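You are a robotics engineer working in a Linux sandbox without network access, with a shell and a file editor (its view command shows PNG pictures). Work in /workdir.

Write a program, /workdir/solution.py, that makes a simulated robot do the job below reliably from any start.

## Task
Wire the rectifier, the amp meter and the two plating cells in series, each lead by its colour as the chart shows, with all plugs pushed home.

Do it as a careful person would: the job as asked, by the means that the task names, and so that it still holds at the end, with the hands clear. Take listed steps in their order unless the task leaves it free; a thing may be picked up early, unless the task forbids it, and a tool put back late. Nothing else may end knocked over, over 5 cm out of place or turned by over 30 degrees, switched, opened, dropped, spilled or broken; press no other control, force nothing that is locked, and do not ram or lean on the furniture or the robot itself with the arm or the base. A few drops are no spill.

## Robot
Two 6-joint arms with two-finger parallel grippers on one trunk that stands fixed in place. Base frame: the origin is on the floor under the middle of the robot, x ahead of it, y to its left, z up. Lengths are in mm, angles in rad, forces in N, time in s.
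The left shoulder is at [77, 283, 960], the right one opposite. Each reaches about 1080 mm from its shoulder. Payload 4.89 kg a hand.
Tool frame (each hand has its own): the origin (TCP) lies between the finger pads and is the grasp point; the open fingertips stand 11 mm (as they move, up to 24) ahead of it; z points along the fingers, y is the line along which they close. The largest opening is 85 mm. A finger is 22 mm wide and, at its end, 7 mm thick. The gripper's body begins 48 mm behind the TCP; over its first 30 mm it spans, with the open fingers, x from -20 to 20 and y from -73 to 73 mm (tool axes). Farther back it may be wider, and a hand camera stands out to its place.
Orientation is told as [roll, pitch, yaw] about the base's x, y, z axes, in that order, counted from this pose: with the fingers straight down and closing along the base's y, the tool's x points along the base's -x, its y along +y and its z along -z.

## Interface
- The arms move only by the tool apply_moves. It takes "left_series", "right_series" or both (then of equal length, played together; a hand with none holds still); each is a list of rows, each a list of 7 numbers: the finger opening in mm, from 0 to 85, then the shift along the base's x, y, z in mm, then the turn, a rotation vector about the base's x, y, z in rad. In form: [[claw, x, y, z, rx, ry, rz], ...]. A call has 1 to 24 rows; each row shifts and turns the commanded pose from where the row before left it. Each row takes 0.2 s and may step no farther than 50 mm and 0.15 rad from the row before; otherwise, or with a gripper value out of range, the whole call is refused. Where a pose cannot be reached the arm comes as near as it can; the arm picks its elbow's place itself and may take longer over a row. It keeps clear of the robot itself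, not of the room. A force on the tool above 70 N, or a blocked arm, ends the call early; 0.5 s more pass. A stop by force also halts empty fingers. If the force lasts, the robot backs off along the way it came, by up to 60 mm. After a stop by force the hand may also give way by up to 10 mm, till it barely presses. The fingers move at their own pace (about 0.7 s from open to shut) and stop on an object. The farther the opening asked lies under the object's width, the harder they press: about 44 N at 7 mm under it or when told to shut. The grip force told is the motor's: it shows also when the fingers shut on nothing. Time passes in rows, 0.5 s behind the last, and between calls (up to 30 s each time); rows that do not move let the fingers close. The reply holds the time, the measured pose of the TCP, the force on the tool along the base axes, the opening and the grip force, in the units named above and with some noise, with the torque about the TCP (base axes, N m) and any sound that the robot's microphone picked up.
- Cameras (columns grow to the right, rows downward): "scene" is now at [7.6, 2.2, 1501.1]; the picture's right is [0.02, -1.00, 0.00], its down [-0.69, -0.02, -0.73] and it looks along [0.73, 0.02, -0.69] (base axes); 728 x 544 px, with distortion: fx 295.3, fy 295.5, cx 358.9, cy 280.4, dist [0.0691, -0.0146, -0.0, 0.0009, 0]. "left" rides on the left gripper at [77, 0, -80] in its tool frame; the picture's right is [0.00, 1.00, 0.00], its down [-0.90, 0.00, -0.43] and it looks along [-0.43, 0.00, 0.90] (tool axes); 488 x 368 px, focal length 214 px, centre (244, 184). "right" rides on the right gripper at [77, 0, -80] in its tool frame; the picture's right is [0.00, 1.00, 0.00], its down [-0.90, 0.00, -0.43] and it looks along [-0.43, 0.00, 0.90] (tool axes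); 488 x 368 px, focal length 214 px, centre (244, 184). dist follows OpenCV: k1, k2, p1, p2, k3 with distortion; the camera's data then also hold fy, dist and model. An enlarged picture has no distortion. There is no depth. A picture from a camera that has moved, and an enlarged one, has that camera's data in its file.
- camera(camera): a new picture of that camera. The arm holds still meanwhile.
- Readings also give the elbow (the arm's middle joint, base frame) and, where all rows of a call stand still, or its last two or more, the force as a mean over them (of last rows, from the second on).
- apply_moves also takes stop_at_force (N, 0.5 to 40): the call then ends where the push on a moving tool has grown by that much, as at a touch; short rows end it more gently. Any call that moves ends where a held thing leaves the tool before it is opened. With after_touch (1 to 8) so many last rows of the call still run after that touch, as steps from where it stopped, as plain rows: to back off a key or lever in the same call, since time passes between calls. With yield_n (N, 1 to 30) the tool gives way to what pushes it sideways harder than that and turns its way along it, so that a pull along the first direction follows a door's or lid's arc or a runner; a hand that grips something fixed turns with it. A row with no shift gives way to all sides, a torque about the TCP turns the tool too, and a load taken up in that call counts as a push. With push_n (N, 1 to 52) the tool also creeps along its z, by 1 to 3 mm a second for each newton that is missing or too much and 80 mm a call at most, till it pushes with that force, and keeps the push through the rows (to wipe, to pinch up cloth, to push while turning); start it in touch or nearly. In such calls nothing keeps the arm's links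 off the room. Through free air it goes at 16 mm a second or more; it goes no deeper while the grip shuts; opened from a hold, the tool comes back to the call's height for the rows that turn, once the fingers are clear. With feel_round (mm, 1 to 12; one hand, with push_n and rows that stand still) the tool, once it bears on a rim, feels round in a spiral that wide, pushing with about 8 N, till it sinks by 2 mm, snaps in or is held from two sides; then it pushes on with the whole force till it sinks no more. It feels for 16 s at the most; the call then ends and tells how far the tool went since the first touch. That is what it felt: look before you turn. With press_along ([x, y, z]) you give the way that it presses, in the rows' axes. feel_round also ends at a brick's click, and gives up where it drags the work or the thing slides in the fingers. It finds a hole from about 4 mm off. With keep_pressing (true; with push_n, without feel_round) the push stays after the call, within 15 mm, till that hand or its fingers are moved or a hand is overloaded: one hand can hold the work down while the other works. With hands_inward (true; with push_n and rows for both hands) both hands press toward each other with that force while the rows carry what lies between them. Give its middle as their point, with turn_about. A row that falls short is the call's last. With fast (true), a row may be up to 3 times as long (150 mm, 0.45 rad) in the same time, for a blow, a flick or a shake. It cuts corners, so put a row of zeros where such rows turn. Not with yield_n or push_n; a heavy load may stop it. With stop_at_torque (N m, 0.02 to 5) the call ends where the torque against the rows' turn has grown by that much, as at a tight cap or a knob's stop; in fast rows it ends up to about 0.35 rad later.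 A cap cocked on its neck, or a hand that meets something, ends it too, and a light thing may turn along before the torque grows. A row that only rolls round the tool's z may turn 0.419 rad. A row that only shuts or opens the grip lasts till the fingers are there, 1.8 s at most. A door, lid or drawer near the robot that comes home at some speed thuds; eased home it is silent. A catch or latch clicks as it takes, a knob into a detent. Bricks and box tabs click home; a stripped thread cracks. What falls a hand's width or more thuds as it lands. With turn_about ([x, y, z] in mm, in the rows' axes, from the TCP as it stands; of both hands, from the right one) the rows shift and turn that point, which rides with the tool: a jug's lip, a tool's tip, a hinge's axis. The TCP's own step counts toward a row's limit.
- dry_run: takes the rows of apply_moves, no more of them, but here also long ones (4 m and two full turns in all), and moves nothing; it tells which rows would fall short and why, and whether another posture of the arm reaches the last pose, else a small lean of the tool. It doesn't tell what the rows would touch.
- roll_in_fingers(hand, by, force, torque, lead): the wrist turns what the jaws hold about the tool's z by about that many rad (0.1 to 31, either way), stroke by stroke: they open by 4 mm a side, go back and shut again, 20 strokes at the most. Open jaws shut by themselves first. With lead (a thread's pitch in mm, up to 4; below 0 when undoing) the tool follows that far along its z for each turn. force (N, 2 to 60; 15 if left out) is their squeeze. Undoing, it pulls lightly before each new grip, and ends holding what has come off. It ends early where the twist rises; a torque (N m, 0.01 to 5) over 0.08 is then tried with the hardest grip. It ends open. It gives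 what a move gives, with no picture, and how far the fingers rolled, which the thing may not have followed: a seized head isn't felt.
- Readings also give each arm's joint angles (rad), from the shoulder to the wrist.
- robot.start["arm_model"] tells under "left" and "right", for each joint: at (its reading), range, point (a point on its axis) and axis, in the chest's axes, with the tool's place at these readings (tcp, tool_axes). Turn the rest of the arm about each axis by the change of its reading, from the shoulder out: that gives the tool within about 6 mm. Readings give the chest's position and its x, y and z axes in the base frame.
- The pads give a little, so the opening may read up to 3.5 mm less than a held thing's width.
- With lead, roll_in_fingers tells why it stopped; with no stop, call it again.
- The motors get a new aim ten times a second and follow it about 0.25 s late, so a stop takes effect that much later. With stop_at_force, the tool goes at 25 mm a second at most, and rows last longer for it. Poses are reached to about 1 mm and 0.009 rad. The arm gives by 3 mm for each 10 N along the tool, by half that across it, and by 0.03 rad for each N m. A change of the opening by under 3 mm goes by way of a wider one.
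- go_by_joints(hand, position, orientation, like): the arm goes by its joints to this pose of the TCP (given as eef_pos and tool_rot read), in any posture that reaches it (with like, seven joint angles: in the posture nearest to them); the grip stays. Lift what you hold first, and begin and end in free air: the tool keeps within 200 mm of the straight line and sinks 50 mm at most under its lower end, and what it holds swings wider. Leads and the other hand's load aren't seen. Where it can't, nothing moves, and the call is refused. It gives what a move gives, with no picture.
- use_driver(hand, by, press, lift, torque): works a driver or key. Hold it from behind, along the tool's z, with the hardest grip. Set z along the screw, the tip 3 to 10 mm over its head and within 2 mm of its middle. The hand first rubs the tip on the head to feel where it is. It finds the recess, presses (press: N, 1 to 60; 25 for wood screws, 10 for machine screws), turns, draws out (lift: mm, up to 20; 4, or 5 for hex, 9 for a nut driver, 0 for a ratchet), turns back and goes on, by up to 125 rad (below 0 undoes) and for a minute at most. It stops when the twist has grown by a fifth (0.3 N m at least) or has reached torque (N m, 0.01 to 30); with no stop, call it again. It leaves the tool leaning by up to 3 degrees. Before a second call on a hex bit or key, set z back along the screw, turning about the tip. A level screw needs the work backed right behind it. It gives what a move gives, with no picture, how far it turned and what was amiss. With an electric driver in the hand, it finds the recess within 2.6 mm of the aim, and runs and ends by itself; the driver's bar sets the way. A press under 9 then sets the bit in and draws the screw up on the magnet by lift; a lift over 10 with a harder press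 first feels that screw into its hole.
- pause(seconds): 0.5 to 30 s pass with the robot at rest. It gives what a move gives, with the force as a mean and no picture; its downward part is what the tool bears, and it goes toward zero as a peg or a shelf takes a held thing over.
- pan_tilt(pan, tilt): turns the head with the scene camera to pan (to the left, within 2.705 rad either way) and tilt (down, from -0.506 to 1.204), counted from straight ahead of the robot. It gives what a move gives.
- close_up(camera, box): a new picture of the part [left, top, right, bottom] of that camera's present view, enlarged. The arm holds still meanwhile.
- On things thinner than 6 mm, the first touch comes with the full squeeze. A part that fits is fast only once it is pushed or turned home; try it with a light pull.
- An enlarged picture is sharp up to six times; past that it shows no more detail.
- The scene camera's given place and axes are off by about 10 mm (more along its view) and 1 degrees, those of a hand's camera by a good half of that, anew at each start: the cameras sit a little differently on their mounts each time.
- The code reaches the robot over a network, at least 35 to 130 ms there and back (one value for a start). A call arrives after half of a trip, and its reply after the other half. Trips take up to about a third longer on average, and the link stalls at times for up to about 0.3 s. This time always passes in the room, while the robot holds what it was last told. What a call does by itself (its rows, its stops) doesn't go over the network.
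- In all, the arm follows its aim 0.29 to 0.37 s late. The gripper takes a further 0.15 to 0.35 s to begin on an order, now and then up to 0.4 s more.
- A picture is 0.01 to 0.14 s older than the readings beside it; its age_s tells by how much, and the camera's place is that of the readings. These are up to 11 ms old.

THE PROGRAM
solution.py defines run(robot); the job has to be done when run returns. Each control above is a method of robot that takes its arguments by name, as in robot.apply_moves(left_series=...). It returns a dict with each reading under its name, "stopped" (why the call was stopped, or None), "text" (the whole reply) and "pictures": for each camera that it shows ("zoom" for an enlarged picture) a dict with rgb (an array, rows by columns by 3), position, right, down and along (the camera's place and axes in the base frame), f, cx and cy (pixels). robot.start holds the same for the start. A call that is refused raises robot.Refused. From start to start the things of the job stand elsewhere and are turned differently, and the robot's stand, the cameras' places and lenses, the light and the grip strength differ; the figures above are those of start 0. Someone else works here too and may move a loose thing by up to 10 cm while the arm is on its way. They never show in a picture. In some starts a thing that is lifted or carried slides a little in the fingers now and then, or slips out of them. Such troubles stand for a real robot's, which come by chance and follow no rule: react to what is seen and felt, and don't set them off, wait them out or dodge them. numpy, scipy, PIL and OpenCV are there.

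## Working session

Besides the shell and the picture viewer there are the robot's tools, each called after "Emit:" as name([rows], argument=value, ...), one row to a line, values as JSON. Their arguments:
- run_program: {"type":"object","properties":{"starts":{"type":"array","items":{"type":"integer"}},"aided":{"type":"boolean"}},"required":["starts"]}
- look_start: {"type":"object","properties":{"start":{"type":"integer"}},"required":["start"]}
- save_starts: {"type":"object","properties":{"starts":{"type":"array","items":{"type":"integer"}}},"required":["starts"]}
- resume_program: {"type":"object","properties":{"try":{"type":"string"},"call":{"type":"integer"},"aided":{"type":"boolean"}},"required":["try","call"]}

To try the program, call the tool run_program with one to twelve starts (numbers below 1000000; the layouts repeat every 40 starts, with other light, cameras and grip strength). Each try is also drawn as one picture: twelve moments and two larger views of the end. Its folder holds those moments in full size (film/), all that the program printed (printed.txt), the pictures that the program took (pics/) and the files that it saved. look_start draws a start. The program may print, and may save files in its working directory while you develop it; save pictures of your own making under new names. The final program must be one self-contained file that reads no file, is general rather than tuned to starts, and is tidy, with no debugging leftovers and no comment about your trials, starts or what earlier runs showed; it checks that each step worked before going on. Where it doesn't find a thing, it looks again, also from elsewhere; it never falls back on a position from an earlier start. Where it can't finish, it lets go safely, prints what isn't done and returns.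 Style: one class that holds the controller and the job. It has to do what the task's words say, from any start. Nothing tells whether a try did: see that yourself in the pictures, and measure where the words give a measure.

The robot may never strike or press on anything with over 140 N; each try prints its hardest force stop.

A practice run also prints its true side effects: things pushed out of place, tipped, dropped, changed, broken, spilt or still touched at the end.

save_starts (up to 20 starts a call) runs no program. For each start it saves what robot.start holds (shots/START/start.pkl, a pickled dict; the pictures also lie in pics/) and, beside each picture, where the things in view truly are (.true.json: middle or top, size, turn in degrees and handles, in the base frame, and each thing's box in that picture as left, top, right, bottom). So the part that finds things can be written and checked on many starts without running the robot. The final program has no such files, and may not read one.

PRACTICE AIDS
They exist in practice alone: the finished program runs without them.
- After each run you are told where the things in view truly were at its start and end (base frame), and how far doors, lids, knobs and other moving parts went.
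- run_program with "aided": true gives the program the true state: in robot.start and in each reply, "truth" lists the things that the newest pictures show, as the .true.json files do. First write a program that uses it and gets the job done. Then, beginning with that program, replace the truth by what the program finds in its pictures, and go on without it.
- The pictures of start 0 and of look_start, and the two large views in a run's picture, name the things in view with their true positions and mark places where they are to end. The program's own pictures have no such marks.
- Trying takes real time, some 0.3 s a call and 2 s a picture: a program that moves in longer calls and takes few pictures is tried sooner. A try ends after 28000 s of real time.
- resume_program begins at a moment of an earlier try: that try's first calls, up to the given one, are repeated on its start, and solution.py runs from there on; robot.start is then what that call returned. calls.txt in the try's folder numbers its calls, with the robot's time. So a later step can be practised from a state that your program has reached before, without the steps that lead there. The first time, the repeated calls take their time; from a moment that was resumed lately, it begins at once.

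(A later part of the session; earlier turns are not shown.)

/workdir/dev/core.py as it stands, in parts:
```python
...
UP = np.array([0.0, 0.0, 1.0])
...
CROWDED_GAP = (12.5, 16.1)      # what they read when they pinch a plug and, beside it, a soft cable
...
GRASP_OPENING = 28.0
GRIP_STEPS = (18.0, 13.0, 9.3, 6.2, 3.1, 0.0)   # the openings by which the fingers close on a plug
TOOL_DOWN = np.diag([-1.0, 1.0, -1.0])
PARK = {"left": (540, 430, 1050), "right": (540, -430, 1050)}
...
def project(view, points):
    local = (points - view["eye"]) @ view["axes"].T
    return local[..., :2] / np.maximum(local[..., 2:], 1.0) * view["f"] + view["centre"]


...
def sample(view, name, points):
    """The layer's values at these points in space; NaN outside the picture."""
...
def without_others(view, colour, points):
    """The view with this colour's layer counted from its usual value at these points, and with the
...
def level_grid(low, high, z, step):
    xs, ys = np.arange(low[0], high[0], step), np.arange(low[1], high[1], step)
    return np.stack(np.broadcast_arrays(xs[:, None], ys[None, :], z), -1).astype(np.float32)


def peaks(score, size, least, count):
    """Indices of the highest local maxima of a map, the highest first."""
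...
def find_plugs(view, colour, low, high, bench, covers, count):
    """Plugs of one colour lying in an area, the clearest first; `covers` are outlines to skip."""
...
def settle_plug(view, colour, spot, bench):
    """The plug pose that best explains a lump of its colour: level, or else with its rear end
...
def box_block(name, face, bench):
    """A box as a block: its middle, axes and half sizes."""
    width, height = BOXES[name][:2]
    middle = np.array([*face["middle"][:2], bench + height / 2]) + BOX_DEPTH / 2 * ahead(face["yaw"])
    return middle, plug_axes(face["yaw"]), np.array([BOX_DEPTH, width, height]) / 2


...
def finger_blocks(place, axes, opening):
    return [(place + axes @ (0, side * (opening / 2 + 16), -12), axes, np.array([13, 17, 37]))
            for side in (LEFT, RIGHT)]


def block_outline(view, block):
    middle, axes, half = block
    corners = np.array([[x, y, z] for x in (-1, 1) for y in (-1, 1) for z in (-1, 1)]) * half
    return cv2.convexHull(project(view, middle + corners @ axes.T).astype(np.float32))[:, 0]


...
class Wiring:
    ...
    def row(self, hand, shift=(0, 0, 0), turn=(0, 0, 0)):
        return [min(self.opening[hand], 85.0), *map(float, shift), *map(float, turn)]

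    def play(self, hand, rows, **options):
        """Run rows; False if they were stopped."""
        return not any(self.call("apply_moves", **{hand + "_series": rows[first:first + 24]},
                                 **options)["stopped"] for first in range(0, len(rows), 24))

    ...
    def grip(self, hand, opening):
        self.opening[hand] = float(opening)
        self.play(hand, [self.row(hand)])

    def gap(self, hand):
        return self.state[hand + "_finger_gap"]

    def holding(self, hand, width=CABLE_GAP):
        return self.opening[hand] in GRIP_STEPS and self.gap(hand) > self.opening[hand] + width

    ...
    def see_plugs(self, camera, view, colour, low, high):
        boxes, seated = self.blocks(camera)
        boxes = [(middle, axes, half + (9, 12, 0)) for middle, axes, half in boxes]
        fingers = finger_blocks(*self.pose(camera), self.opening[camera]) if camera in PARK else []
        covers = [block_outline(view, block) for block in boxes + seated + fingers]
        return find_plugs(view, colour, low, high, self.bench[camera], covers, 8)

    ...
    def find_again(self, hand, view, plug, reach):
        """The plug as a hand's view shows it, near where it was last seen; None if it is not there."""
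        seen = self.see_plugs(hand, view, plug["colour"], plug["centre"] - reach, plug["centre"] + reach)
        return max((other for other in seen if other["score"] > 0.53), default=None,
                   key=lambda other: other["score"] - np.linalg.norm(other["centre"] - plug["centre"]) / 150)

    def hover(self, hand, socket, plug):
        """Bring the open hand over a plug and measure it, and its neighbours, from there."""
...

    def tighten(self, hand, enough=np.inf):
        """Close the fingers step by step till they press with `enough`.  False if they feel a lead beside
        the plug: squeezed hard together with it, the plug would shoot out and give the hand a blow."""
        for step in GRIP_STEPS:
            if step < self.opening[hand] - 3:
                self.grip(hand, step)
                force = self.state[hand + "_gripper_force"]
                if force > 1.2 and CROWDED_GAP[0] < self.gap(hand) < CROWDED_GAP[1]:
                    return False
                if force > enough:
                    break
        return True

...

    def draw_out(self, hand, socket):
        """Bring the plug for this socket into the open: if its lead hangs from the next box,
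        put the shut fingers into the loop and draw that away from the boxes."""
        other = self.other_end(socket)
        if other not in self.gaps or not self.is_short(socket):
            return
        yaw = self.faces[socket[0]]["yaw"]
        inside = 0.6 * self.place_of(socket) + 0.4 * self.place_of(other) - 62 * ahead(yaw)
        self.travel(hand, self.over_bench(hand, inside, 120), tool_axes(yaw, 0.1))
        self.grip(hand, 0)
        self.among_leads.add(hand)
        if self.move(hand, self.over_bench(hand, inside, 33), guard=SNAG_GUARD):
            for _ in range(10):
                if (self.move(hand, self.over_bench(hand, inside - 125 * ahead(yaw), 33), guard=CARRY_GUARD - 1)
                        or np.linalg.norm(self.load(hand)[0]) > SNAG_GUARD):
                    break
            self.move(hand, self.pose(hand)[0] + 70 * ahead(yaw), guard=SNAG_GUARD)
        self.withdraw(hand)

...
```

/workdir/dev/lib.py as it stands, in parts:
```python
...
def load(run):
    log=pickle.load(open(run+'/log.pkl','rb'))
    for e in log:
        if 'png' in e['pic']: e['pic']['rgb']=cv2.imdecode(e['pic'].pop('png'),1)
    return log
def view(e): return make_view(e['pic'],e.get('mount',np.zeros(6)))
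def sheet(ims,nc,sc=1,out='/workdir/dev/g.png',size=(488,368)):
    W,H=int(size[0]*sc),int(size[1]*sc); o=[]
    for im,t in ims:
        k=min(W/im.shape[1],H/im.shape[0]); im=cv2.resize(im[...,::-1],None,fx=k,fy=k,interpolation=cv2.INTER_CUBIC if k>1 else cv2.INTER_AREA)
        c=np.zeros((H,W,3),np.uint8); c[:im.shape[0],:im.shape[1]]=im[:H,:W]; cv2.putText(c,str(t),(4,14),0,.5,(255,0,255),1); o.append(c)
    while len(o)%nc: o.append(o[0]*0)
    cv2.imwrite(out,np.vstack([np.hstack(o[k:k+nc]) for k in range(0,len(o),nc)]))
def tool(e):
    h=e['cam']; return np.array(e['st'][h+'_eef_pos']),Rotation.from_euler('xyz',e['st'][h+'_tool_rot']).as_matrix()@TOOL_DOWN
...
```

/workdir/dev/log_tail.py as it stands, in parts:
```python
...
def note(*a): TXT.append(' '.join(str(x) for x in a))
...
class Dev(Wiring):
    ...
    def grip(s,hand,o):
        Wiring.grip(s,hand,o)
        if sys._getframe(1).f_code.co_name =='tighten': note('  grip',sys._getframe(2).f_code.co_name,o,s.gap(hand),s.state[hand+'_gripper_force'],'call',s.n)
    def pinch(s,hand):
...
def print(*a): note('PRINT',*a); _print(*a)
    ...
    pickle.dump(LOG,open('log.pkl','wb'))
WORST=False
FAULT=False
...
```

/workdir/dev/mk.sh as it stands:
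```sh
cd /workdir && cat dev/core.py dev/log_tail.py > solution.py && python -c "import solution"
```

View /workdir/dev/g.png

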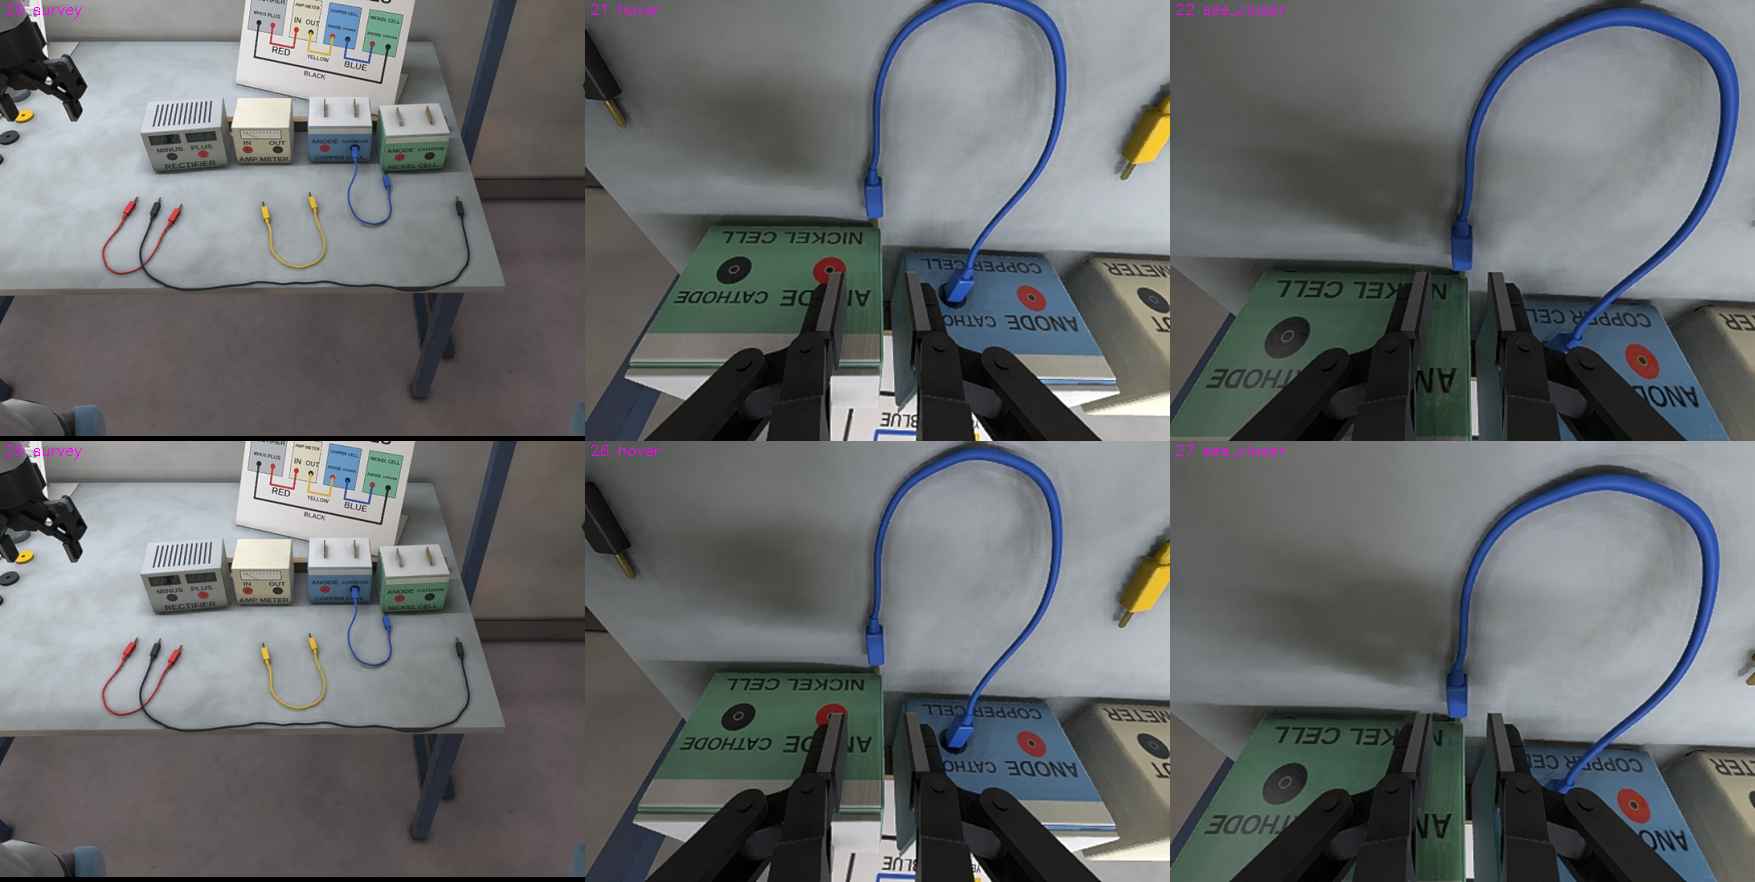

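```bash
cd /workdir/dev && cat > e_moved.py <<'EOF'
from lib import *
log=load('../runs/045_start1029'); ims=[]
for k in (21,22,27,32):
    e=log[k]; v=view(e); b=e['bench'][e['cam']]; c=np.array([674.,-110,747])
    boxes=[box_block(n,f,b) for n,f in e['faces'].items()]
    big=[(m,a,h+(9,12,0)) for m,a,h in boxes]
    fing=finger_blocks(*tool(e),28)
    out=[]
    for name,bl in (('none',[]),('boxes',big),('fingers',fing)):
        ps=find_plugs(v,'blue',c-40,c+40,b,[block_outline(v,x) for x in bl],8)
        out.append((name,[(p['centre'].round(),round(p['score'],2)) for p in ps]))
    print(k,e['tag'],v['eye'].round(),out)
    im=v['picture']['rgb'].copy()
    for x in big+fing: cv2.polylines(im,[block_outline(v,x).astype(np.int32)],True,(255,0,255),1)
    grid=level_grid(c-40,c+40,b+6,1.5); painted=without_others(v,'blue',grid); flat=np.fmax(sample(painted,'blue',grid),0)
    core_=cv2.erode(flat,cv2.getStructuringElement(cv2.MORPH_ELLIPSE,(5,5))); ground=cv2.morphologyEx(flat,cv2.MORPH_OPEN,np.ones((19,19)))
    lump=cv2.GaussianBlur(np.maximum(core_-ground,0),(0,0),2.5)
    for i in peaks(lump,17,.12,60): cv2.circle(im,tuple(project(v,grid[i]).astype(int)),3,(0,255,0),-1); print('   spot',grid[i],lump[i])
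    ims.append((im,k))
sheet(ims,2,1.3)
EOF
python3 e_moved.py
```

```text
21 hover [ 556. -118.  881.] [('none', [(array([ 675., -111.,  745.]), 0.89)]), ('boxes', [(array([ 675., -111.,  745.]), 0.89)]), ('fingers', [(array([ 675., -111.,  745.]), 0.89)])]
   spot [ 680.5 -109.5  744.7] 0.45137882
22 see_closer [ 557. -123.  836.] [('none', [(array([ 675., -111.,  745.]), 0.88)]), ('boxes', []), ('fingers', [(array([ 675., -111.,  745.]), 0.88)])]
   spot [ 688.  -109.5  744.7] 0.4324154
27 see_closer [ 552. -122.  835.] [('none', [(array([ 675., -111.,  745.]), 0.87)]), ('boxes', [(array([ 675., -111.,  745.]), 0.87)]), ('fingers', [(array([ 675., -111.,  745.]), 0.87)])]
   spot [ 686.5 -109.5  744.7] 0.4618443
32 see_closer [558. -86. 834.] [('none', [(array([ 674., -111.,  745.]), 0.88)]), ('boxes', [(array([ 674., -111.,  745.]), 0.88)]), ('fingers', [(array([ 674., -111.,  745.]), 0.88)])]
   spot [ 682.  -111.   744.7] 0.5192803
```

View /workdir/dev/g.png

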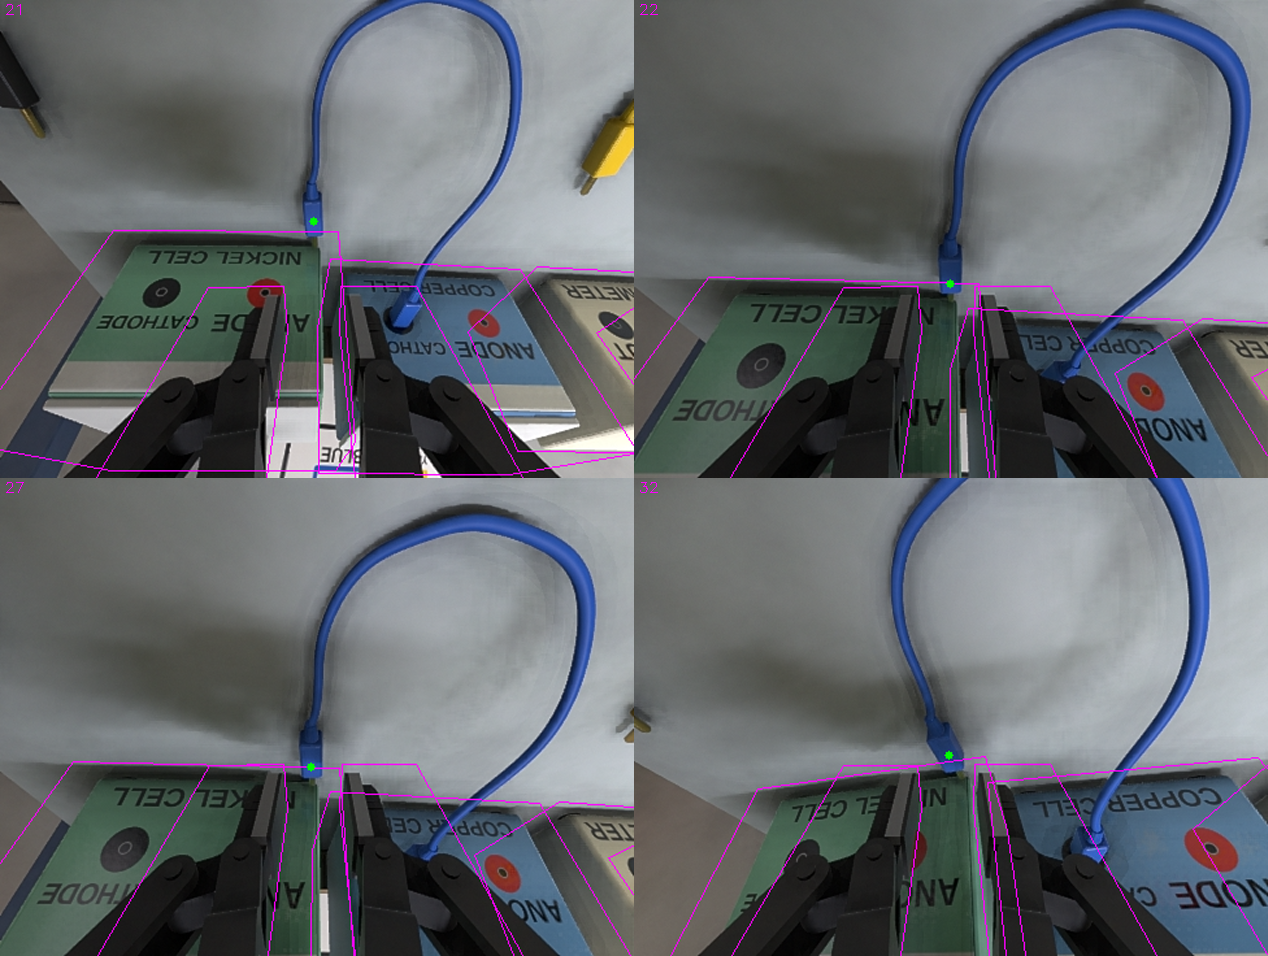

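```bash
cd /workdir && python3 - <<'EOF'
p='dev/core.py'
s=open(p).read()
def rep(old,new):
    global s
    assert s.count(old)==1,(s.count(old),old)
    s=s.replace(old,new)
rep('GRIP_STEPS = (18.0, 13.0, 9.3, 6.2, 3.1, 0.0)   # the openings by which the fingers close on a plug\n',
    'GRIP_STEPS = (18.0, 13.0, 9.3, 0.0)         # the openings by which the fingers close on a plug\n')
a=s.index('    def tighten(self'); b=s.index('    def draw_out')
s=s[:a]+'''    def close_lightly(self, hand):
        """Close the fingers step by step till they hold something.  False if they feel a lead beside the
        plug: squeezed hard together with it, the plug would shoot out and give the hand a blow."""
        for step in GRIP_STEPS:
            if step < self.opening[hand] - 3:
                self.grip(hand, step)
                force = self.state[hand + "_gripper_force"]
                if force > 1.2 and CROWDED_GAP[0] < self.gap(hand) < CROWDED_GAP[1]:
                    return False
                if force > 4:
                    break
        return True

    def pinch(self, hand):
        """Take light hold of the plug between the fingers; True if that had to be higher up, over another lead."""
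        opening = self.opening[hand]
        if self.close_lightly(hand):
            return False
        for higher in (4.5, 2.0):
            self.grip(hand, opening)
            self.play(hand, [self.row(hand, higher * UP), self.row(hand)])
            if self.close_lightly(hand):
                return True
        raise RuntimeError("another lead lies between the fingers")

    def squeeze(self, hand, width):
        self.grip(hand, 0)
        if not self.holding(hand, width):
            raise RuntimeError("the fingers got no firm hold of the plug")

'''+s[b:]
rep('''        seen = self.see_plugs(hand, view, plug["colour"], plug["centre"] - reach, plug["centre"] + reach)
''','''        seen = self.see_plugs(hand, view, plug["colour"], plug["centre"] - reach, plug["centre"] + reach)
        in_place = settle_plug(view, plug["colour"], plug["centre"], self.bench[hand])
        if in_place["score"] > 0.8:     # the search passes over a plug that lies close by a box
            seen.append(in_place)
''')
open(p,'w').write(s)
p='dev/log_tail.py'
s=open(p).read()
rep("=='tighten': note('  grip',sys._getframe(2).f_code.co_name,"," in('close_lightly','squeeze'): note('  grip',sys._getframe(1).f_code.co_name,")
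open(p,'w').write(s)
EOF
awk 'length>120{print FILENAME": "FNR}' dev/core.py
cd dev; python3 - <<'EOF'
from lib import *
import time
log=load('../runs/045_start1029')
for k in (22,27):
    e=log[k]; v=view(e); t=time.time(); p=settle_plug(v,'blue',np.array([675.,-111,745]),e['bench']['right']); print(p['centre'],p['score'],time.time()-t)
    for c in ([100.,900,745],[400,-111,745],[552,-122,745]):
        p=settle_plug(v,'blue',np.array(c,float),e['bench']['right']); print('  off picture',p['centre'],p['score'])
EOF
cd ..; cp dev/core.py dev/core_v8.py; sed -i 's/^WORST=False/WORST=True/' dev/log_tail.py; sh dev/mk.sh; sed -i 's/^WORST=True/WORST=False/' dev/log_tail.py; grep -n "^WORST" solution.py
```

```text
[ 674.84 -110.62  744.94] 0.9115040898323059 0.08474922180175781
  off picture [114.5  909.36 744.7 ] nan
  off picture [ 415.48 -104.96  744.7 ] nan
  off picture [ 563.4  -101.01  746.48] 0.04420802369713783
[ 674.92 -110.7   744.96] 0.8912603259086609 0.07898807525634766
  off picture [114.5  909.38 744.7 ] nan
  off picture [ 415.5  -104.96  744.7 ] nan
  off picture [ 564.22 -103.66  746.26] 0.04788270220160484
1539:WORST=True/workdir/dev/core.py:402: RuntimeWarning: Mean of empty slice.
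  body = contrast(view, colour, points[..., ~on_pin, :], normals[~on_pin], gap, 0.4 * full).mean(-1)
numpy/_core/_methods.py:136: RuntimeWarning: invalid value encountered in divide
  ret = um.true_divide(
numpy/_core/_methods.py:144: RuntimeWarning: invalid value encountered in divide
  ret = ret.dtype.type(ret / rcount)
```

Emit:
run_program(starts=[2029,2033,2003,2006,2007,2012,2019,2036,2032,2038,2001,2017])

```text
start 2029: the program ran to its end; ended at 892 s after 493 calls; force stops 0; side effects: none; picture: runs/046_start2029/film.png
truly, at the start (base frame, mm): red lead middle [512.0, 379.0, 743.0]; red plug middle [609.0, 405.0, 746.0], turned -103.0 degrees; red plug middle [590.0, 312.0, 746.0], turned -105.0 degrees; yellow lead middle [520.0, 66.0, 743.0]; yellow plug middle [594.0, 136.0, 746.0], turned -75.0 degrees; yellow plug middle [619.0, 43.0, 746.0], turned -75.0 degrees; blue lead middle [571.0, -37.0, 743.0]; blue plug middle [665.0, 1.0, 746.0], turned -95.0 degrees; blue plug middle [656.0, -93.0, 746.0], turned -95.0 degrees; black lead middle [463.0, 53.0, 743.0]; black plug middle [606.0, 354.0, 746.0], turned -94.0 degrees; black plug middle [606.0, -251.0, 746.0], turned -91.0 degrees; nickel cell middle [759.0, -167.0, 801.0], turned -86.0 degrees; rectifier middle [765.0, 312.0, 799.0], turned -83.0 degrees; copper cell middle [785.0, -13.0, 801.0], turned -90.0 degrees; amp meter middle [781.0, 151.0, 794.0], turned -90.0 degrees
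truly, at the end (base frame, mm): red lead middle [627.0, 219.0, 773.0]; red plug middle [707.0, 273.0, 785.0], turned -84.0 degrees; red plug middle [723.0, 182.0, 785.0], turned -90.0 degrees; yellow lead middle [635.0, 69.0, 772.0]; yellow plug middle [723.0, 118.0, 785.0], turned -90.0 degrees; yellow plug middle [723.0, 19.0, 785.0], turned -90.0 degrees; blue lead middle [623.0, -87.0, 772.0]; blue plug middle [723.0, -45.0, 785.0], turned -90.0 degrees; blue plug middle [698.0, -139.0, 785.0], turned -86.0 degrees; black lead middle [533.0, 65.0, 752.0]; black plug middle [700.0, 337.0, 785.0], turned -84.0 degrees; black plug middle [702.0, -203.0, 785.0], turned -87.0 degrees; rectifier middle [765.0, 312.0, 799.0], turned -83.0 degrees; nickel cell middle [762.0, -167.0, 801.0], turned -86.0 degrees
All plugs are home.

start 2033: the program ran to its end; ended at 902 s after 510 calls; force stops 0; side effects: none; picture: runs/046_start2033/film.png
truly, at the start (base frame, mm): red lead middle [608.0, 148.0, 743.0]; red plug middle [672.0, 226.0, 746.0], turned -68.0 degrees; red plug middle [708.0, 138.0, 746.0], turned -68.0 degrees; yellow lead middle [541.0, 27.0, 744.0]; yellow plug middle [644.0, 20.0, 746.0], turned -123.0 degrees; yellow plug middle [591.0, -60.0, 746.0], turned -123.0 degrees; blue lead middle [554.0, -247.0, 744.0]; blue plug middle [610.0, -163.0, 746.0], turned -60.0 degrees; blue plug middle [655.0, -246.0, 746.0], turned -61.0 degrees; black lead middle [529.0, -26.0, 743.0]; black plug middle [642.0, 289.0, 746.0], turned -83.0 degrees; black plug middle [711.0, -306.0, 746.0], turned -83.0 degrees; nickel cell middle [826.0, -278.0, 801.0], turned -90.0 degrees; copper cell middle [835.0, -113.0, 801.0], turned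 -90.0 degrees; rectifier middle [816.0, 218.0, 799.0], turned -94.0 degrees
truly, at the end (base frame, mm): red lead middle [676.0, 131.0, 774.0]; red plug middle [752.0, 191.0, 785.0], turned -94.0 degrees; red plug middle [773.0, 77.0, 785.0], turned -89.0 degrees; yellow lead middle [686.0, -35.0, 767.0]; yellow plug middle [773.0, 13.0, 785.0], turned -90.0 degrees; yellow plug middle [773.0, -81.0, 785.0], turned -90.0 degrees; blue lead middle [684.0, -194.0, 769.0]; blue plug middle [773.0, -145.0, 785.0], turned -90.0 degrees; blue plug middle [769.0, -245.0, 785.0], turned -91.0 degrees; black lead middle [644.0, 1.0, 757.0]; black plug middle [757.0, 254.0, 785.0], turned -94.0 degrees; black plug middle [768.0, -308.0, 785.0], turned -91.0 degrees; nickel cell middle [831.0, -277.0, 801.0], turned -91.0 degrees; rectifier middle [816.0, 218.0, 799.0], turned -94.0 degrees
All plugs are home.

start 2003: the program ran to its end; ended at 883 s after 511 calls; force stops 0; side effects: none; picture: runs/046_start2003/film.png
truly, at the start (base frame, mm): red lead middle [569.0, 114.0, 743.0]; red plug middle [666.0, 144.0, 746.0], turned -101.0 degrees; red plug middle [648.0, 51.0, 746.0], turned -101.0 degrees; yellow lead middle [586.0, -109.0, 743.0]; yellow plug middle [648.0, -34.0, 746.0], turned -72.0 degrees; yellow plug middle [693.0, -125.0, 746.0], turned -73.0 degrees; blue lead middle [567.0, -101.0, 746.0]; blue plug middle [669.0, -76.0, 746.0], turned -100.0 degrees; blue plug middle [640.0, -165.0, 746.0], turned -102.0 degrees; black lead middle [465.0, -60.0, 642.0]; black plug middle [559.0, 223.0, 747.0], turned -63.0 degrees; black plug middle [574.0, -333.0, 747.0], turned -113.0 degrees; rectifier middle [816.0, 173.0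, 799.0], turned -85.0 degrees; nickel cell middle [807.0, -340.0, 801.0], turned -94.0 degrees; copper cell middle [825.0, -164.0, 801.0], turned -91.0 degrees; amp meter middle [832.0, 6.0, 794.0], turned -88.0 degrees
truly, at the end (base frame, mm): red lead middle [677.0, 79.0, 773.0]; red plug middle [757.0, 136.0, 785.0], turned -85.0 degrees; red plug middle [773.0, 38.0, 785.0], turned -89.0 degrees; yellow lead middle [683.0, -77.0, 772.0]; yellow plug middle [773.0, -26.0, 785.0], turned -90.0 degrees; yellow plug middle [768.0, -131.0, 785.0], turned -91.0 degrees; blue lead middle [673.0, -243.0, 772.0]; blue plug middle [767.0, -195.0, 785.0], turned -91.0 degrees; blue plug middle [753.0, -304.0, 785.0], turned -94.0 degrees; black lead middle [580.0, -98.0, 755.0]; black plug middle [751.0, 199.0, 785.0], turned -85.0 degrees; black plug middle [748.0, -368.0, 785.0], turned -117.0 degrees; nickel cell middle [813.0, -341.0, 801.0], turned -94.0 degrees; carbon pad middle [790.0, 595.0, 744.0], turned -90.0 degrees
All plugs are home.

start 2006: the program ran to its end; ended at 899 s after 509 calls; force stops 0; side effects: none; picture: runs/046_start2006/film.png
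truly, at the start (base frame, mm): red lead middle [610.0, 212.0, 743.0]; red plug middle [694.0, 268.0, 746.0], turned -84.0 degrees; red plug middle [704.0, 173.0, 746.0], turned -84.0 degrees; yellow lead middle [536.0, 63.0, 743.0]; yellow plug middle [631.0, 99.0, 746.0], turned -97.0 degrees; yellow plug middle [619.0, 4.0, 746.0], turned -97.0 degrees; blue lead middle [618.0, -193.0, 743.0]; blue plug middle [719.0, -184.0, 746.0], turned -113.0 degrees; blue plug middle [682.0, -272.0, 746.0], turned -113.0 degrees; black lead middle [491.0, -67.0, 688.0]; black plug middle [625.0, 222.0, 748.0], turned -76.0 degrees; black plug middle [621.0, -363.0, 748.0], turned -108.0 degrees; rectifier middle [826.0, 175.0, 799.0], turned -85.0 degrees; nickel cell middle [809.0, -318.0, 801.0], turned -94.0 degrees; copper cell middle [830.0, -162.0, 801.0], turned -92.0 degrees; amp meter middle [816.0, 3.0, 794.0], turned -84.0 degrees
truly, at the end (base frame, mm): red lead middle [674.0, 80.0, 767.0]; red plug middle [767.0, 138.0, 785.0], turned -85.0 degrees; red plug middle [753.0, 26.0, 785.0], turned -83.0 degrees; yellow lead middle [679.0, -90.0, 773.0]; yellow plug middle [762.0, -37.0, 785.0], turned -83.0 degrees; yellow plug middle [773.0, -130.0, 785.0], turned -91.0 degrees; blue lead middle [674.0, -230.0, 773.0]; blue plug middle [772.0, -194.0, 785.0], turned -91.0 degrees; blue plug middle [753.0, -283.0, 785.0], turned -93.0 degrees; black lead middle [574.0, -90.0, 760.0]; black plug middle [762.0, 201.0, 785.0], turned -157.0 degrees; black plug middle [749.0, -346.0, 785.0], turned -156.0 degrees; nickel cell middle [813.0, -318.0, 801.0], turned -93.0 degrees; carbon pad middle [790.0, 595.0, 744.0], turned -90.0 degrees
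black lead at the rectifier: the fingers met something over the plug
All plugs are home.

start 2007: the program ran to its end; ended at 952 s after 549 calls; force stops 0; side effects: none; picture: runs/046_start2007/film.png
truly, at the start (base frame, mm): red lead middle [673.0, 215.0, 743.0]; red plug middle [730.0, 298.0, 746.0], turned -63.0 degrees; red plug middle [774.0, 213.0, 746.0], turned -63.0 degrees; yellow lead middle [710.0, 29.0, 743.0]; yellow plug middle [796.0, 83.0, 746.0], turned -86.0 degrees; yellow plug middle [802.0, -13.0, 746.0], turned -86.0 degrees; blue lead middle [715.0, -127.0, 744.0]; blue plug middle [798.0, -70.0, 746.0], turned -83.0 degrees; blue plug middle [809.0, -164.0, 746.0], turned -83.0 degrees; black lead middle [638.0, 173.0, 742.0]; black plug middle [791.0, 469.0, 746.0], turned -91.0 degrees; black plug middle [777.0, -131.0, 746.0], turned -91.0 degrees; rectifier middle [933.0, 313.0, 799.0], turned -88.0 degrees; amp meter middle [914.0, 144.0, 794.0], turned -90.0 degrees
truly, at the end (base frame, mm): red lead middle [776.0, 233.0, 772.0]; red plug middle [872.0, 280.0, 785.0], turned -89.0 degrees; red plug middle [856.0, 177.0, 785.0], turned -91.0 degrees; yellow lead middle [776.0, 62.0, 773.0]; yellow plug middle [854.0, 113.0, 785.0], turned -91.0 degrees; yellow plug middle [873.0, 19.0, 785.0], turned -90.0 degrees; blue lead middle [798.0, -125.0, 777.0]; blue plug middle [873.0, -45.0, 785.0], turned -89.0 degrees; blue plug middle [868.0, -138.0, 785.0], turned -89.0 degrees; black lead middle [696.0, 100.0, 752.0]; black plug middle [870.0, 344.0, 785.0], turned -88.0 degrees; black plug middle [868.0, -202.0, 785.0], turned -90.0 degrees
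All plugs are home.

start 2012: the program ran to its end; ended at 897 s after 520 calls; force stops 0; side effects: none; picture: runs/046_start2012/film.png
truly, at the start (base frame, mm): red lead middle [681.0, 47.0, 743.0]; red plug middle [739.0, 130.0, 746.0], turned -63.0 degrees; red plug middle [782.0, 46.0, 746.0], turned -63.0 degrees; yellow lead middle [617.0, -126.0, 746.0]; yellow plug middle [673.0, -41.0, 746.0], turned -61.0 degrees; yellow plug middle [718.0, -125.0, 746.0], turned -62.0 degrees; blue lead middle [716.0, -237.0, 743.0]; blue plug middle [817.0, -237.0, 746.0], turned -118.0 degrees; blue plug middle [773.0, -321.0, 746.0], turned -118.0 degrees; black lead middle [628.0, -99.0, 742.0]; black plug middle [750.0, 212.0, 746.0], turned -85.0 degrees; black plug middle [798.0, -386.0, 746.0], turned -85.0 degrees; copper cell middle [928.0, -214.0, 801.0], turned -83.0 degrees; nickel cell middle [935.0, -380.0, 801.0], turned -90.0 degrees
truly, at the end (base frame, mm): red lead middle [775.0, 30.0, 772.0]; red plug middle [852.0, 87.0, 785.0], turned -85.0 degrees; red plug middle [873.0, -14.0, 785.0], turned -89.0 degrees; yellow lead middle [783.0, -131.0, 773.0]; yellow plug middle [873.0, -78.0, 785.0], turned -90.0 degrees; yellow plug middle [869.0, -183.0, 785.0], turned -88.0 degrees; blue lead middle [784.0, -298.0, 774.0]; blue plug middle [872.0, -246.0, 785.0], turned -88.0 degrees; blue plug middle [873.0, -348.0, 785.0], turned -90.0 degrees; black lead middle [691.0, -126.0, 752.0]; black plug middle [846.0, 151.0, 785.0], turned -85.0 degrees; black plug middle [873.0, -412.0, 785.0], turned -91.0 degrees
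All plugs are home.

start 2019: the program ran to its end; ended at 921 s after 513 calls; force stops 0; side effects: none; picture: runs/046_start2019/film.png
truly, at the start (base frame, mm): red lead middle [608.0, 143.0, 745.0]; red plug middle [669.0, 225.0, 746.0], turned -65.0 degrees; red plug middle [708.0, 138.0, 746.0], turned -64.0 degrees; yellow lead middle [595.0, 46.0, 744.0]; yellow plug middle [689.0, 75.0, 747.0], turned -106.0 degrees; yellow plug middle [677.0, -17.0, 746.0], turned -98.0 degrees; blue lead middle [572.0, -172.0, 743.0]; blue plug middle [649.0, -106.0, 746.0], turned -77.0 degrees; blue plug middle [670.0, -199.0, 746.0], turned -77.0 degrees; black lead middle [481.0, 42.0, 672.0]; black plug middle [566.0, 351.0, 748.0], turned -64.0 degrees; black plug middle [634.0, -228.0, 748.0], turned -102.0 degrees; rectifier middle [835.0, 265.0, 799.0], turned -90.0 degrees; amp meter middle [809.0, 94.0, 794.0], turned -93.0 degrees; nickel cell middle [812.0, -224.0, 801.0], turned -93.0 degrees
truly, at the end (base frame, mm): red lead middle [684.0, 187.0, 771.0]; red plug middle [773.0, 233.0, 785.0], turned -90.0 degrees; red plug middle [770.0, 133.0, 785.0], turned -97.0 degrees; yellow lead middle [677.0, 19.0, 771.0]; yellow plug middle [762.0, 69.0, 785.0], turned -98.0 degrees; yellow plug middle [766.0, -38.0, 785.0], turned -88.0 degrees; blue lead middle [673.0, -140.0, 773.0]; blue plug middle [769.0, -102.0, 785.0], turned -88.0 degrees; blue plug middle [753.0, -190.0, 785.0], turned -93.0 degrees; black lead middle [590.0, 42.0, 754.0]; black plug middle [773.0, 297.0, 785.0], turned -90.0 degrees; black plug middle [750.0, -253.0, 785.0], turned -94.0 degrees; rectifier middle [835.0, 265.0, 799.0], turned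 -90.0 degrees; nickel cell middle [814.0, -225.0, 801.0], turned -93.0 degrees
black lead at the nickel cell: another lead lies between the fingers
All plugs are home.

start 2036: the program ran to its end; ended at 982 s after 545 calls; force stops 0; side effects: none; picture: runs/046_start2036/film.png
truly, at the start (base frame, mm): red lead middle [705.0, 78.0, 743.0]; red plug middle [783.0, 143.0, 746.0], turned -78.0 degrees; red plug middle [802.0, 50.0, 746.0], turned -78.0 degrees; yellow lead middle [622.0, 46.0, 744.0]; yellow plug middle [720.0, 75.0, 746.0], turned -101.0 degrees; yellow plug middle [699.0, -19.0, 746.0], turned -102.0 degrees; blue lead middle [692.0, -114.0, 743.0]; blue plug middle [778.0, -56.0, 746.0], turned -81.0 degrees; blue plug middle [783.0, -150.0, 746.0], turned -83.0 degrees; black lead middle [674.0, -9.0, 742.0]; black plug middle [830.0, 287.0, 746.0], turned -92.0 degrees; black plug middle [813.0, -313.0, 746.0], turned -93.0 degrees; nickel cell middle [910.0, -284.0, 801.0], turned -92.0 degrees; copper cell middle [911.0, -122.0, 801.0], turned -86.0 degrees
truly, at the end (base frame, mm): red lead middle [784.0, 131.0, 769.0]; red plug middle [873.0, 183.0, 785.0], turned -90.0 degrees; red plug middle [868.0, 77.0, 785.0], turned -92.0 degrees; yellow lead middle [781.0, -35.0, 770.0]; yellow plug middle [866.0, 13.0, 785.0], turned -93.0 degrees; yellow plug middle [871.0, -88.0, 785.0], turned -92.0 degrees; blue lead middle [773.0, -196.0, 773.0]; blue plug middle [869.0, -152.0, 785.0], turned -92.0 degrees; blue plug middle [852.0, -252.0, 785.0], turned -91.0 degrees; black lead middle [701.0, -16.0, 752.0]; black plug middle [873.0, 247.0, 785.0], turned -91.0 degrees; black plug middle [851.0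, -316.0, 785.0], turned -91.0 degrees
All plugs are home.

start 2032: the program ran to its end; ended at 813 s after 479 calls; force stops 0; side effects: none; picture: runs/046_start2032/film.png
truly, at the start (base frame, mm): red lead middle [703.0, 43.0, 743.0]; red plug middle [748.0, 135.0, 746.0], turned -55.0 degrees; red plug middle [802.0, 57.0, 746.0], turned -53.0 degrees; yellow lead middle [695.0, -37.0, 744.0]; yellow plug middle [796.0, -26.0, 746.0], turned -111.0 degrees; yellow plug middle [760.0, -114.0, 746.0], turned -112.0 degrees; blue lead middle [662.0, -253.0, 744.0]; blue plug middle [762.0, -239.0, 746.0], turned -109.0 degrees; blue plug middle [729.0, -328.0, 746.0], turned -109.0 degrees; black lead middle [656.0, -47.0, 743.0]; black plug middle [799.0, 257.0, 746.0], turned -88.0 degrees; black plug middle [812.0, -343.0, 746.0], turned -89.0 degrees
truly, at the end (base frame, mm): red lead middle [774.0, 63.0, 773.0]; red plug middle [856.0, 128.0, 785.0], turned -81.0 degrees; red plug middle [867.0, 18.0, 785.0], turned -85.0 degrees; yellow lead middle [783.0, -88.0, 773.0]; yellow plug middle [871.0, -46.0, 785.0], turned -86.0 degrees; yellow plug middle [872.0, -126.0, 785.0], turned -92.0 degrees; blue lead middle [786.0, -245.0, 765.0]; blue plug middle [870.0, -190.0, 785.0], turned -92.0 degrees; blue plug middle [873.0, -298.0, 785.0], turned -90.0 degrees; black lead middle [718.0, -48.0, 753.0]; black plug middle [847.0, 191.0, 785.0], turned -82.0 degrees; black plug middle [873.0, -362.0, 785.0], turned -90.0 degrees
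All plugs are home.

start 2038: the program ran to its end; ended at 2233 s after 1215 calls; force stops 0; side effects: none; picture: runs/046_start2038/film.png
truly, at the start (base frame, mm): red lead middle [643.0, 129.0, 743.0]; red plug middle [741.0, 156.0, 746.0], turned -103.0 degrees; red plug middle [720.0, 63.0, 746.0], turned -103.0 degrees; yellow lead middle [556.0, -35.0, 743.0]; yellow plug middle [652.0, 4.0, 746.0], turned -92.0 degrees; yellow plug middle [640.0, -90.0, 746.0], turned -97.0 degrees; blue lead middle [612.0, -138.0, 743.0]; blue plug middle [714.0, -104.0, 746.0], turned -105.0 degrees; blue plug middle [688.0, -196.0, 746.0], turned -105.0 degrees; black lead middle [562.0, -68.0, 736.0]; black plug middle [650.0, 252.0, 746.0], turned -78.0 degrees; black plug middle [762.0, -337.0, 746.0], turned -79.0 degrees; nickel cell middle [869.0, -324.0, 801.0], turned -101.0 degrees; copper cell middle [885.0, -163.0, 801.0], turned -90.0 degrees; rectifier middle [875.0, 162.0, 799.0], turned -86.0 degrees
truly, at the end (base frame, mm): red lead middle [728.0, 62.0, 765.0]; red plug middle [816.0, 125.0, 785.0], turned -85.0 degrees; red plug middle [806.0, 3.0, 785.0], turned -78.0 degrees; yellow lead middle [742.0, -120.0, 774.0]; yellow plug middle [819.0, -60.0, 785.0], turned -78.0 degrees; yellow plug middle [822.0, -141.0, 785.0], turned -90.0 degrees; blue lead middle [711.0, -229.0, 759.0]; blue plug middle [773.0, -133.0, 752.0], turned -70.0 degrees; blue plug middle [805.0, -287.0, 785.0], turned -92.0 degrees; black lead middle [687.0, -102.0, 756.0]; black plug middle [811.0, 189.0, 785.0], turned -86.0 degrees; black plug middle [804.0, -351.0, 785.0], turned -91.0 degrees; nickel cell middle [867.0, -320.0,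 801.0], turned -91.0 degrees
blue lead at the copper cell: the plug or its lead was held back
blue lead at the copper cell: there was no room for the hand at the plug
blue lead at the copper cell: the plug has moved
blue lead at the copper cell: the plug has moved
blue lead at the copper cell: the plug has moved
blue lead at the copper cell: the plug has moved
blue lead at the copper cell: the plug has moved
blue lead at the copper cell: the plug has moved
blue lead at the copper cell: the plug has moved
blue lead at the copper cell: the plug has moved
blue lead at the copper cell: the plug has moved
blue lead at the copper cell: the plug has moved
blue lead at the copper cell: the plug has moved
blue lead at the copper cell: the plug has moved
blue lead at the copper cell: the plug has moved
blue lead at the copper cell: the plug has moved
blue lead at the copper cell: the fingers did not close on the plug alone
blue lead at the copper cell: the plug has moved
blue lead at the copper cell: the plug has moved
blue lead at the copper cell: the plug or its lead was held back
blue lead at the copper cell: the fingers did not close on the plug alone
blue lead at the copper cell: the plug has moved
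Not done: the blue plug is not home in the copper cell.

start 2001: the program ran to its end; ended at 848 s after 526 calls; force stops 0; side effects: none; picture: runs/046_start2001/film.png
truly, at the start (base frame, mm): red lead middle [731.0, 200.0, 743.0]; red plug middle [812.0, 259.0, 746.0], turned -84.0 degrees; red plug middle [827.0, 165.0, 746.0], turned -82.0 degrees; yellow lead middle [620.0, -38.0, 746.0]; yellow plug middle [712.0, 7.0, 746.0], turned -92.0 degrees; yellow plug middle [707.0, -89.0, 746.0], turned -92.0 degrees; blue lead middle [673.0, -258.0, 743.0]; blue plug middle [747.0, -188.0, 746.0], turned -74.0 degrees; blue plug middle [772.0, -280.0, 746.0], turned -74.0 degrees; black lead middle [643.0, -87.0, 743.0]; black plug middle [803.0, 206.0, 746.0], turned -91.0 degrees; black plug middle [774.0, -393.0, 746.0], turned -93.0 degrees; nickel cell middle [915.0, -319.0, 801.0], turned -95.0 degrees; copper cell middle [934.0, -159.0, 801.0], turned -89.0 degrees
truly, at the end (base frame, mm): red lead middle [777.0, 67.0, 774.0]; red plug middle [869.0, 129.0, 785.0], turned -86.0 degrees; red plug middle [859.0, 15.0, 785.0], turned -81.0 degrees; yellow lead middle [783.0, -94.0, 772.0]; yellow plug middle [870.0, -48.0, 785.0], turned -81.0 degrees; yellow plug middle [873.0, -126.0, 785.0], turned -90.0 degrees; blue lead middle [778.0, -230.0, 773.0]; blue plug middle [873.0, -190.0, 785.0], turned -90.0 degrees; blue plug middle [860.0, -283.0, 785.0], turned -94.0 degrees; black lead middle [687.0, -79.0, 752.0]; black plug middle [864.0, 193.0, 785.0], turned -86.0 degrees; black plug middle [855.0, -347.0, 785.0], turned -95.0 degrees
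All plugs are home.

start 2017: the program ran to its end; ended at 817 s after 460 calls; force stops 0; side effects: none; picture: runs/046_start2017/film.png
truly, at the start (base frame, mm): red lead middle [615.0, 141.0, 743.0]; red plug middle [714.0, 160.0, 746.0], turned -107.0 degrees; red plug middle [686.0, 69.0, 746.0], turned -107.0 degrees; yellow lead middle [568.0, -43.0, 743.0]; yellow plug middle [659.0, 3.0, 746.0], turned -91.0 degrees; yellow plug middle [656.0, -93.0, 746.0], turned -91.0 degrees; blue lead middle [592.0, -257.0, 743.0]; blue plug middle [652.0, -175.0, 746.0], turned -64.0 degrees; blue plug middle [694.0, -260.0, 746.0], turned -64.0 degrees; black lead middle [519.0, -46.0, 742.0]; black plug middle [681.0, 245.0, 746.0], turned -93.0 degrees; black plug middle [648.0, -354.0, 746.0], turned -93.0 degrees; nickel cell middle [835.0, -280.0, 801.0], turned -90.0 degrees; copper cell middle [809.0, -115.0, 801.0], turned -86.0 degrees; rectifier middle [833.0, 222.0, 799.0], turned -90.0 degrees; amp meter middle [835.0, 45.0, 794.0], turned -90.0 degrees
truly, at the end (base frame, mm): red lead middle [685.0, 132.0, 774.0]; red plug middle [771.0, 190.0, 785.0], turned -90.0 degrees; red plug middle [773.0, 76.0, 785.0], turned -89.0 degrees; yellow lead middle [674.0, -33.0, 773.0]; yellow plug middle [773.0, 13.0, 785.0], turned -90.0 degrees; yellow plug middle [750.0, -86.0, 785.0], turned -87.0 degrees; blue lead middle [676.0, -205.0, 773.0]; blue plug middle [753.0, -150.0, 785.0], turned -88.0 degrees; blue plug middle [773.0, -248.0, 785.0], turned -90.0 degrees; black lead middle [615.0, -42.0, 752.0]; black plug middle [771.0, 254.0, 785.0], turned -90.0 degrees; black plug middle [773.0, -312.0, 785.0], turned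 -90.0 degrees; nickel cell middle [835.0, -280.0, 801.0], turned -90.0 degrees; rectifier middle [833.0, 222.0, 799.0], turned -90.0 degrees; carbon pad middle [790.0, 645.0, 744.0], turned -90.0 degrees
All plugs are home.
```

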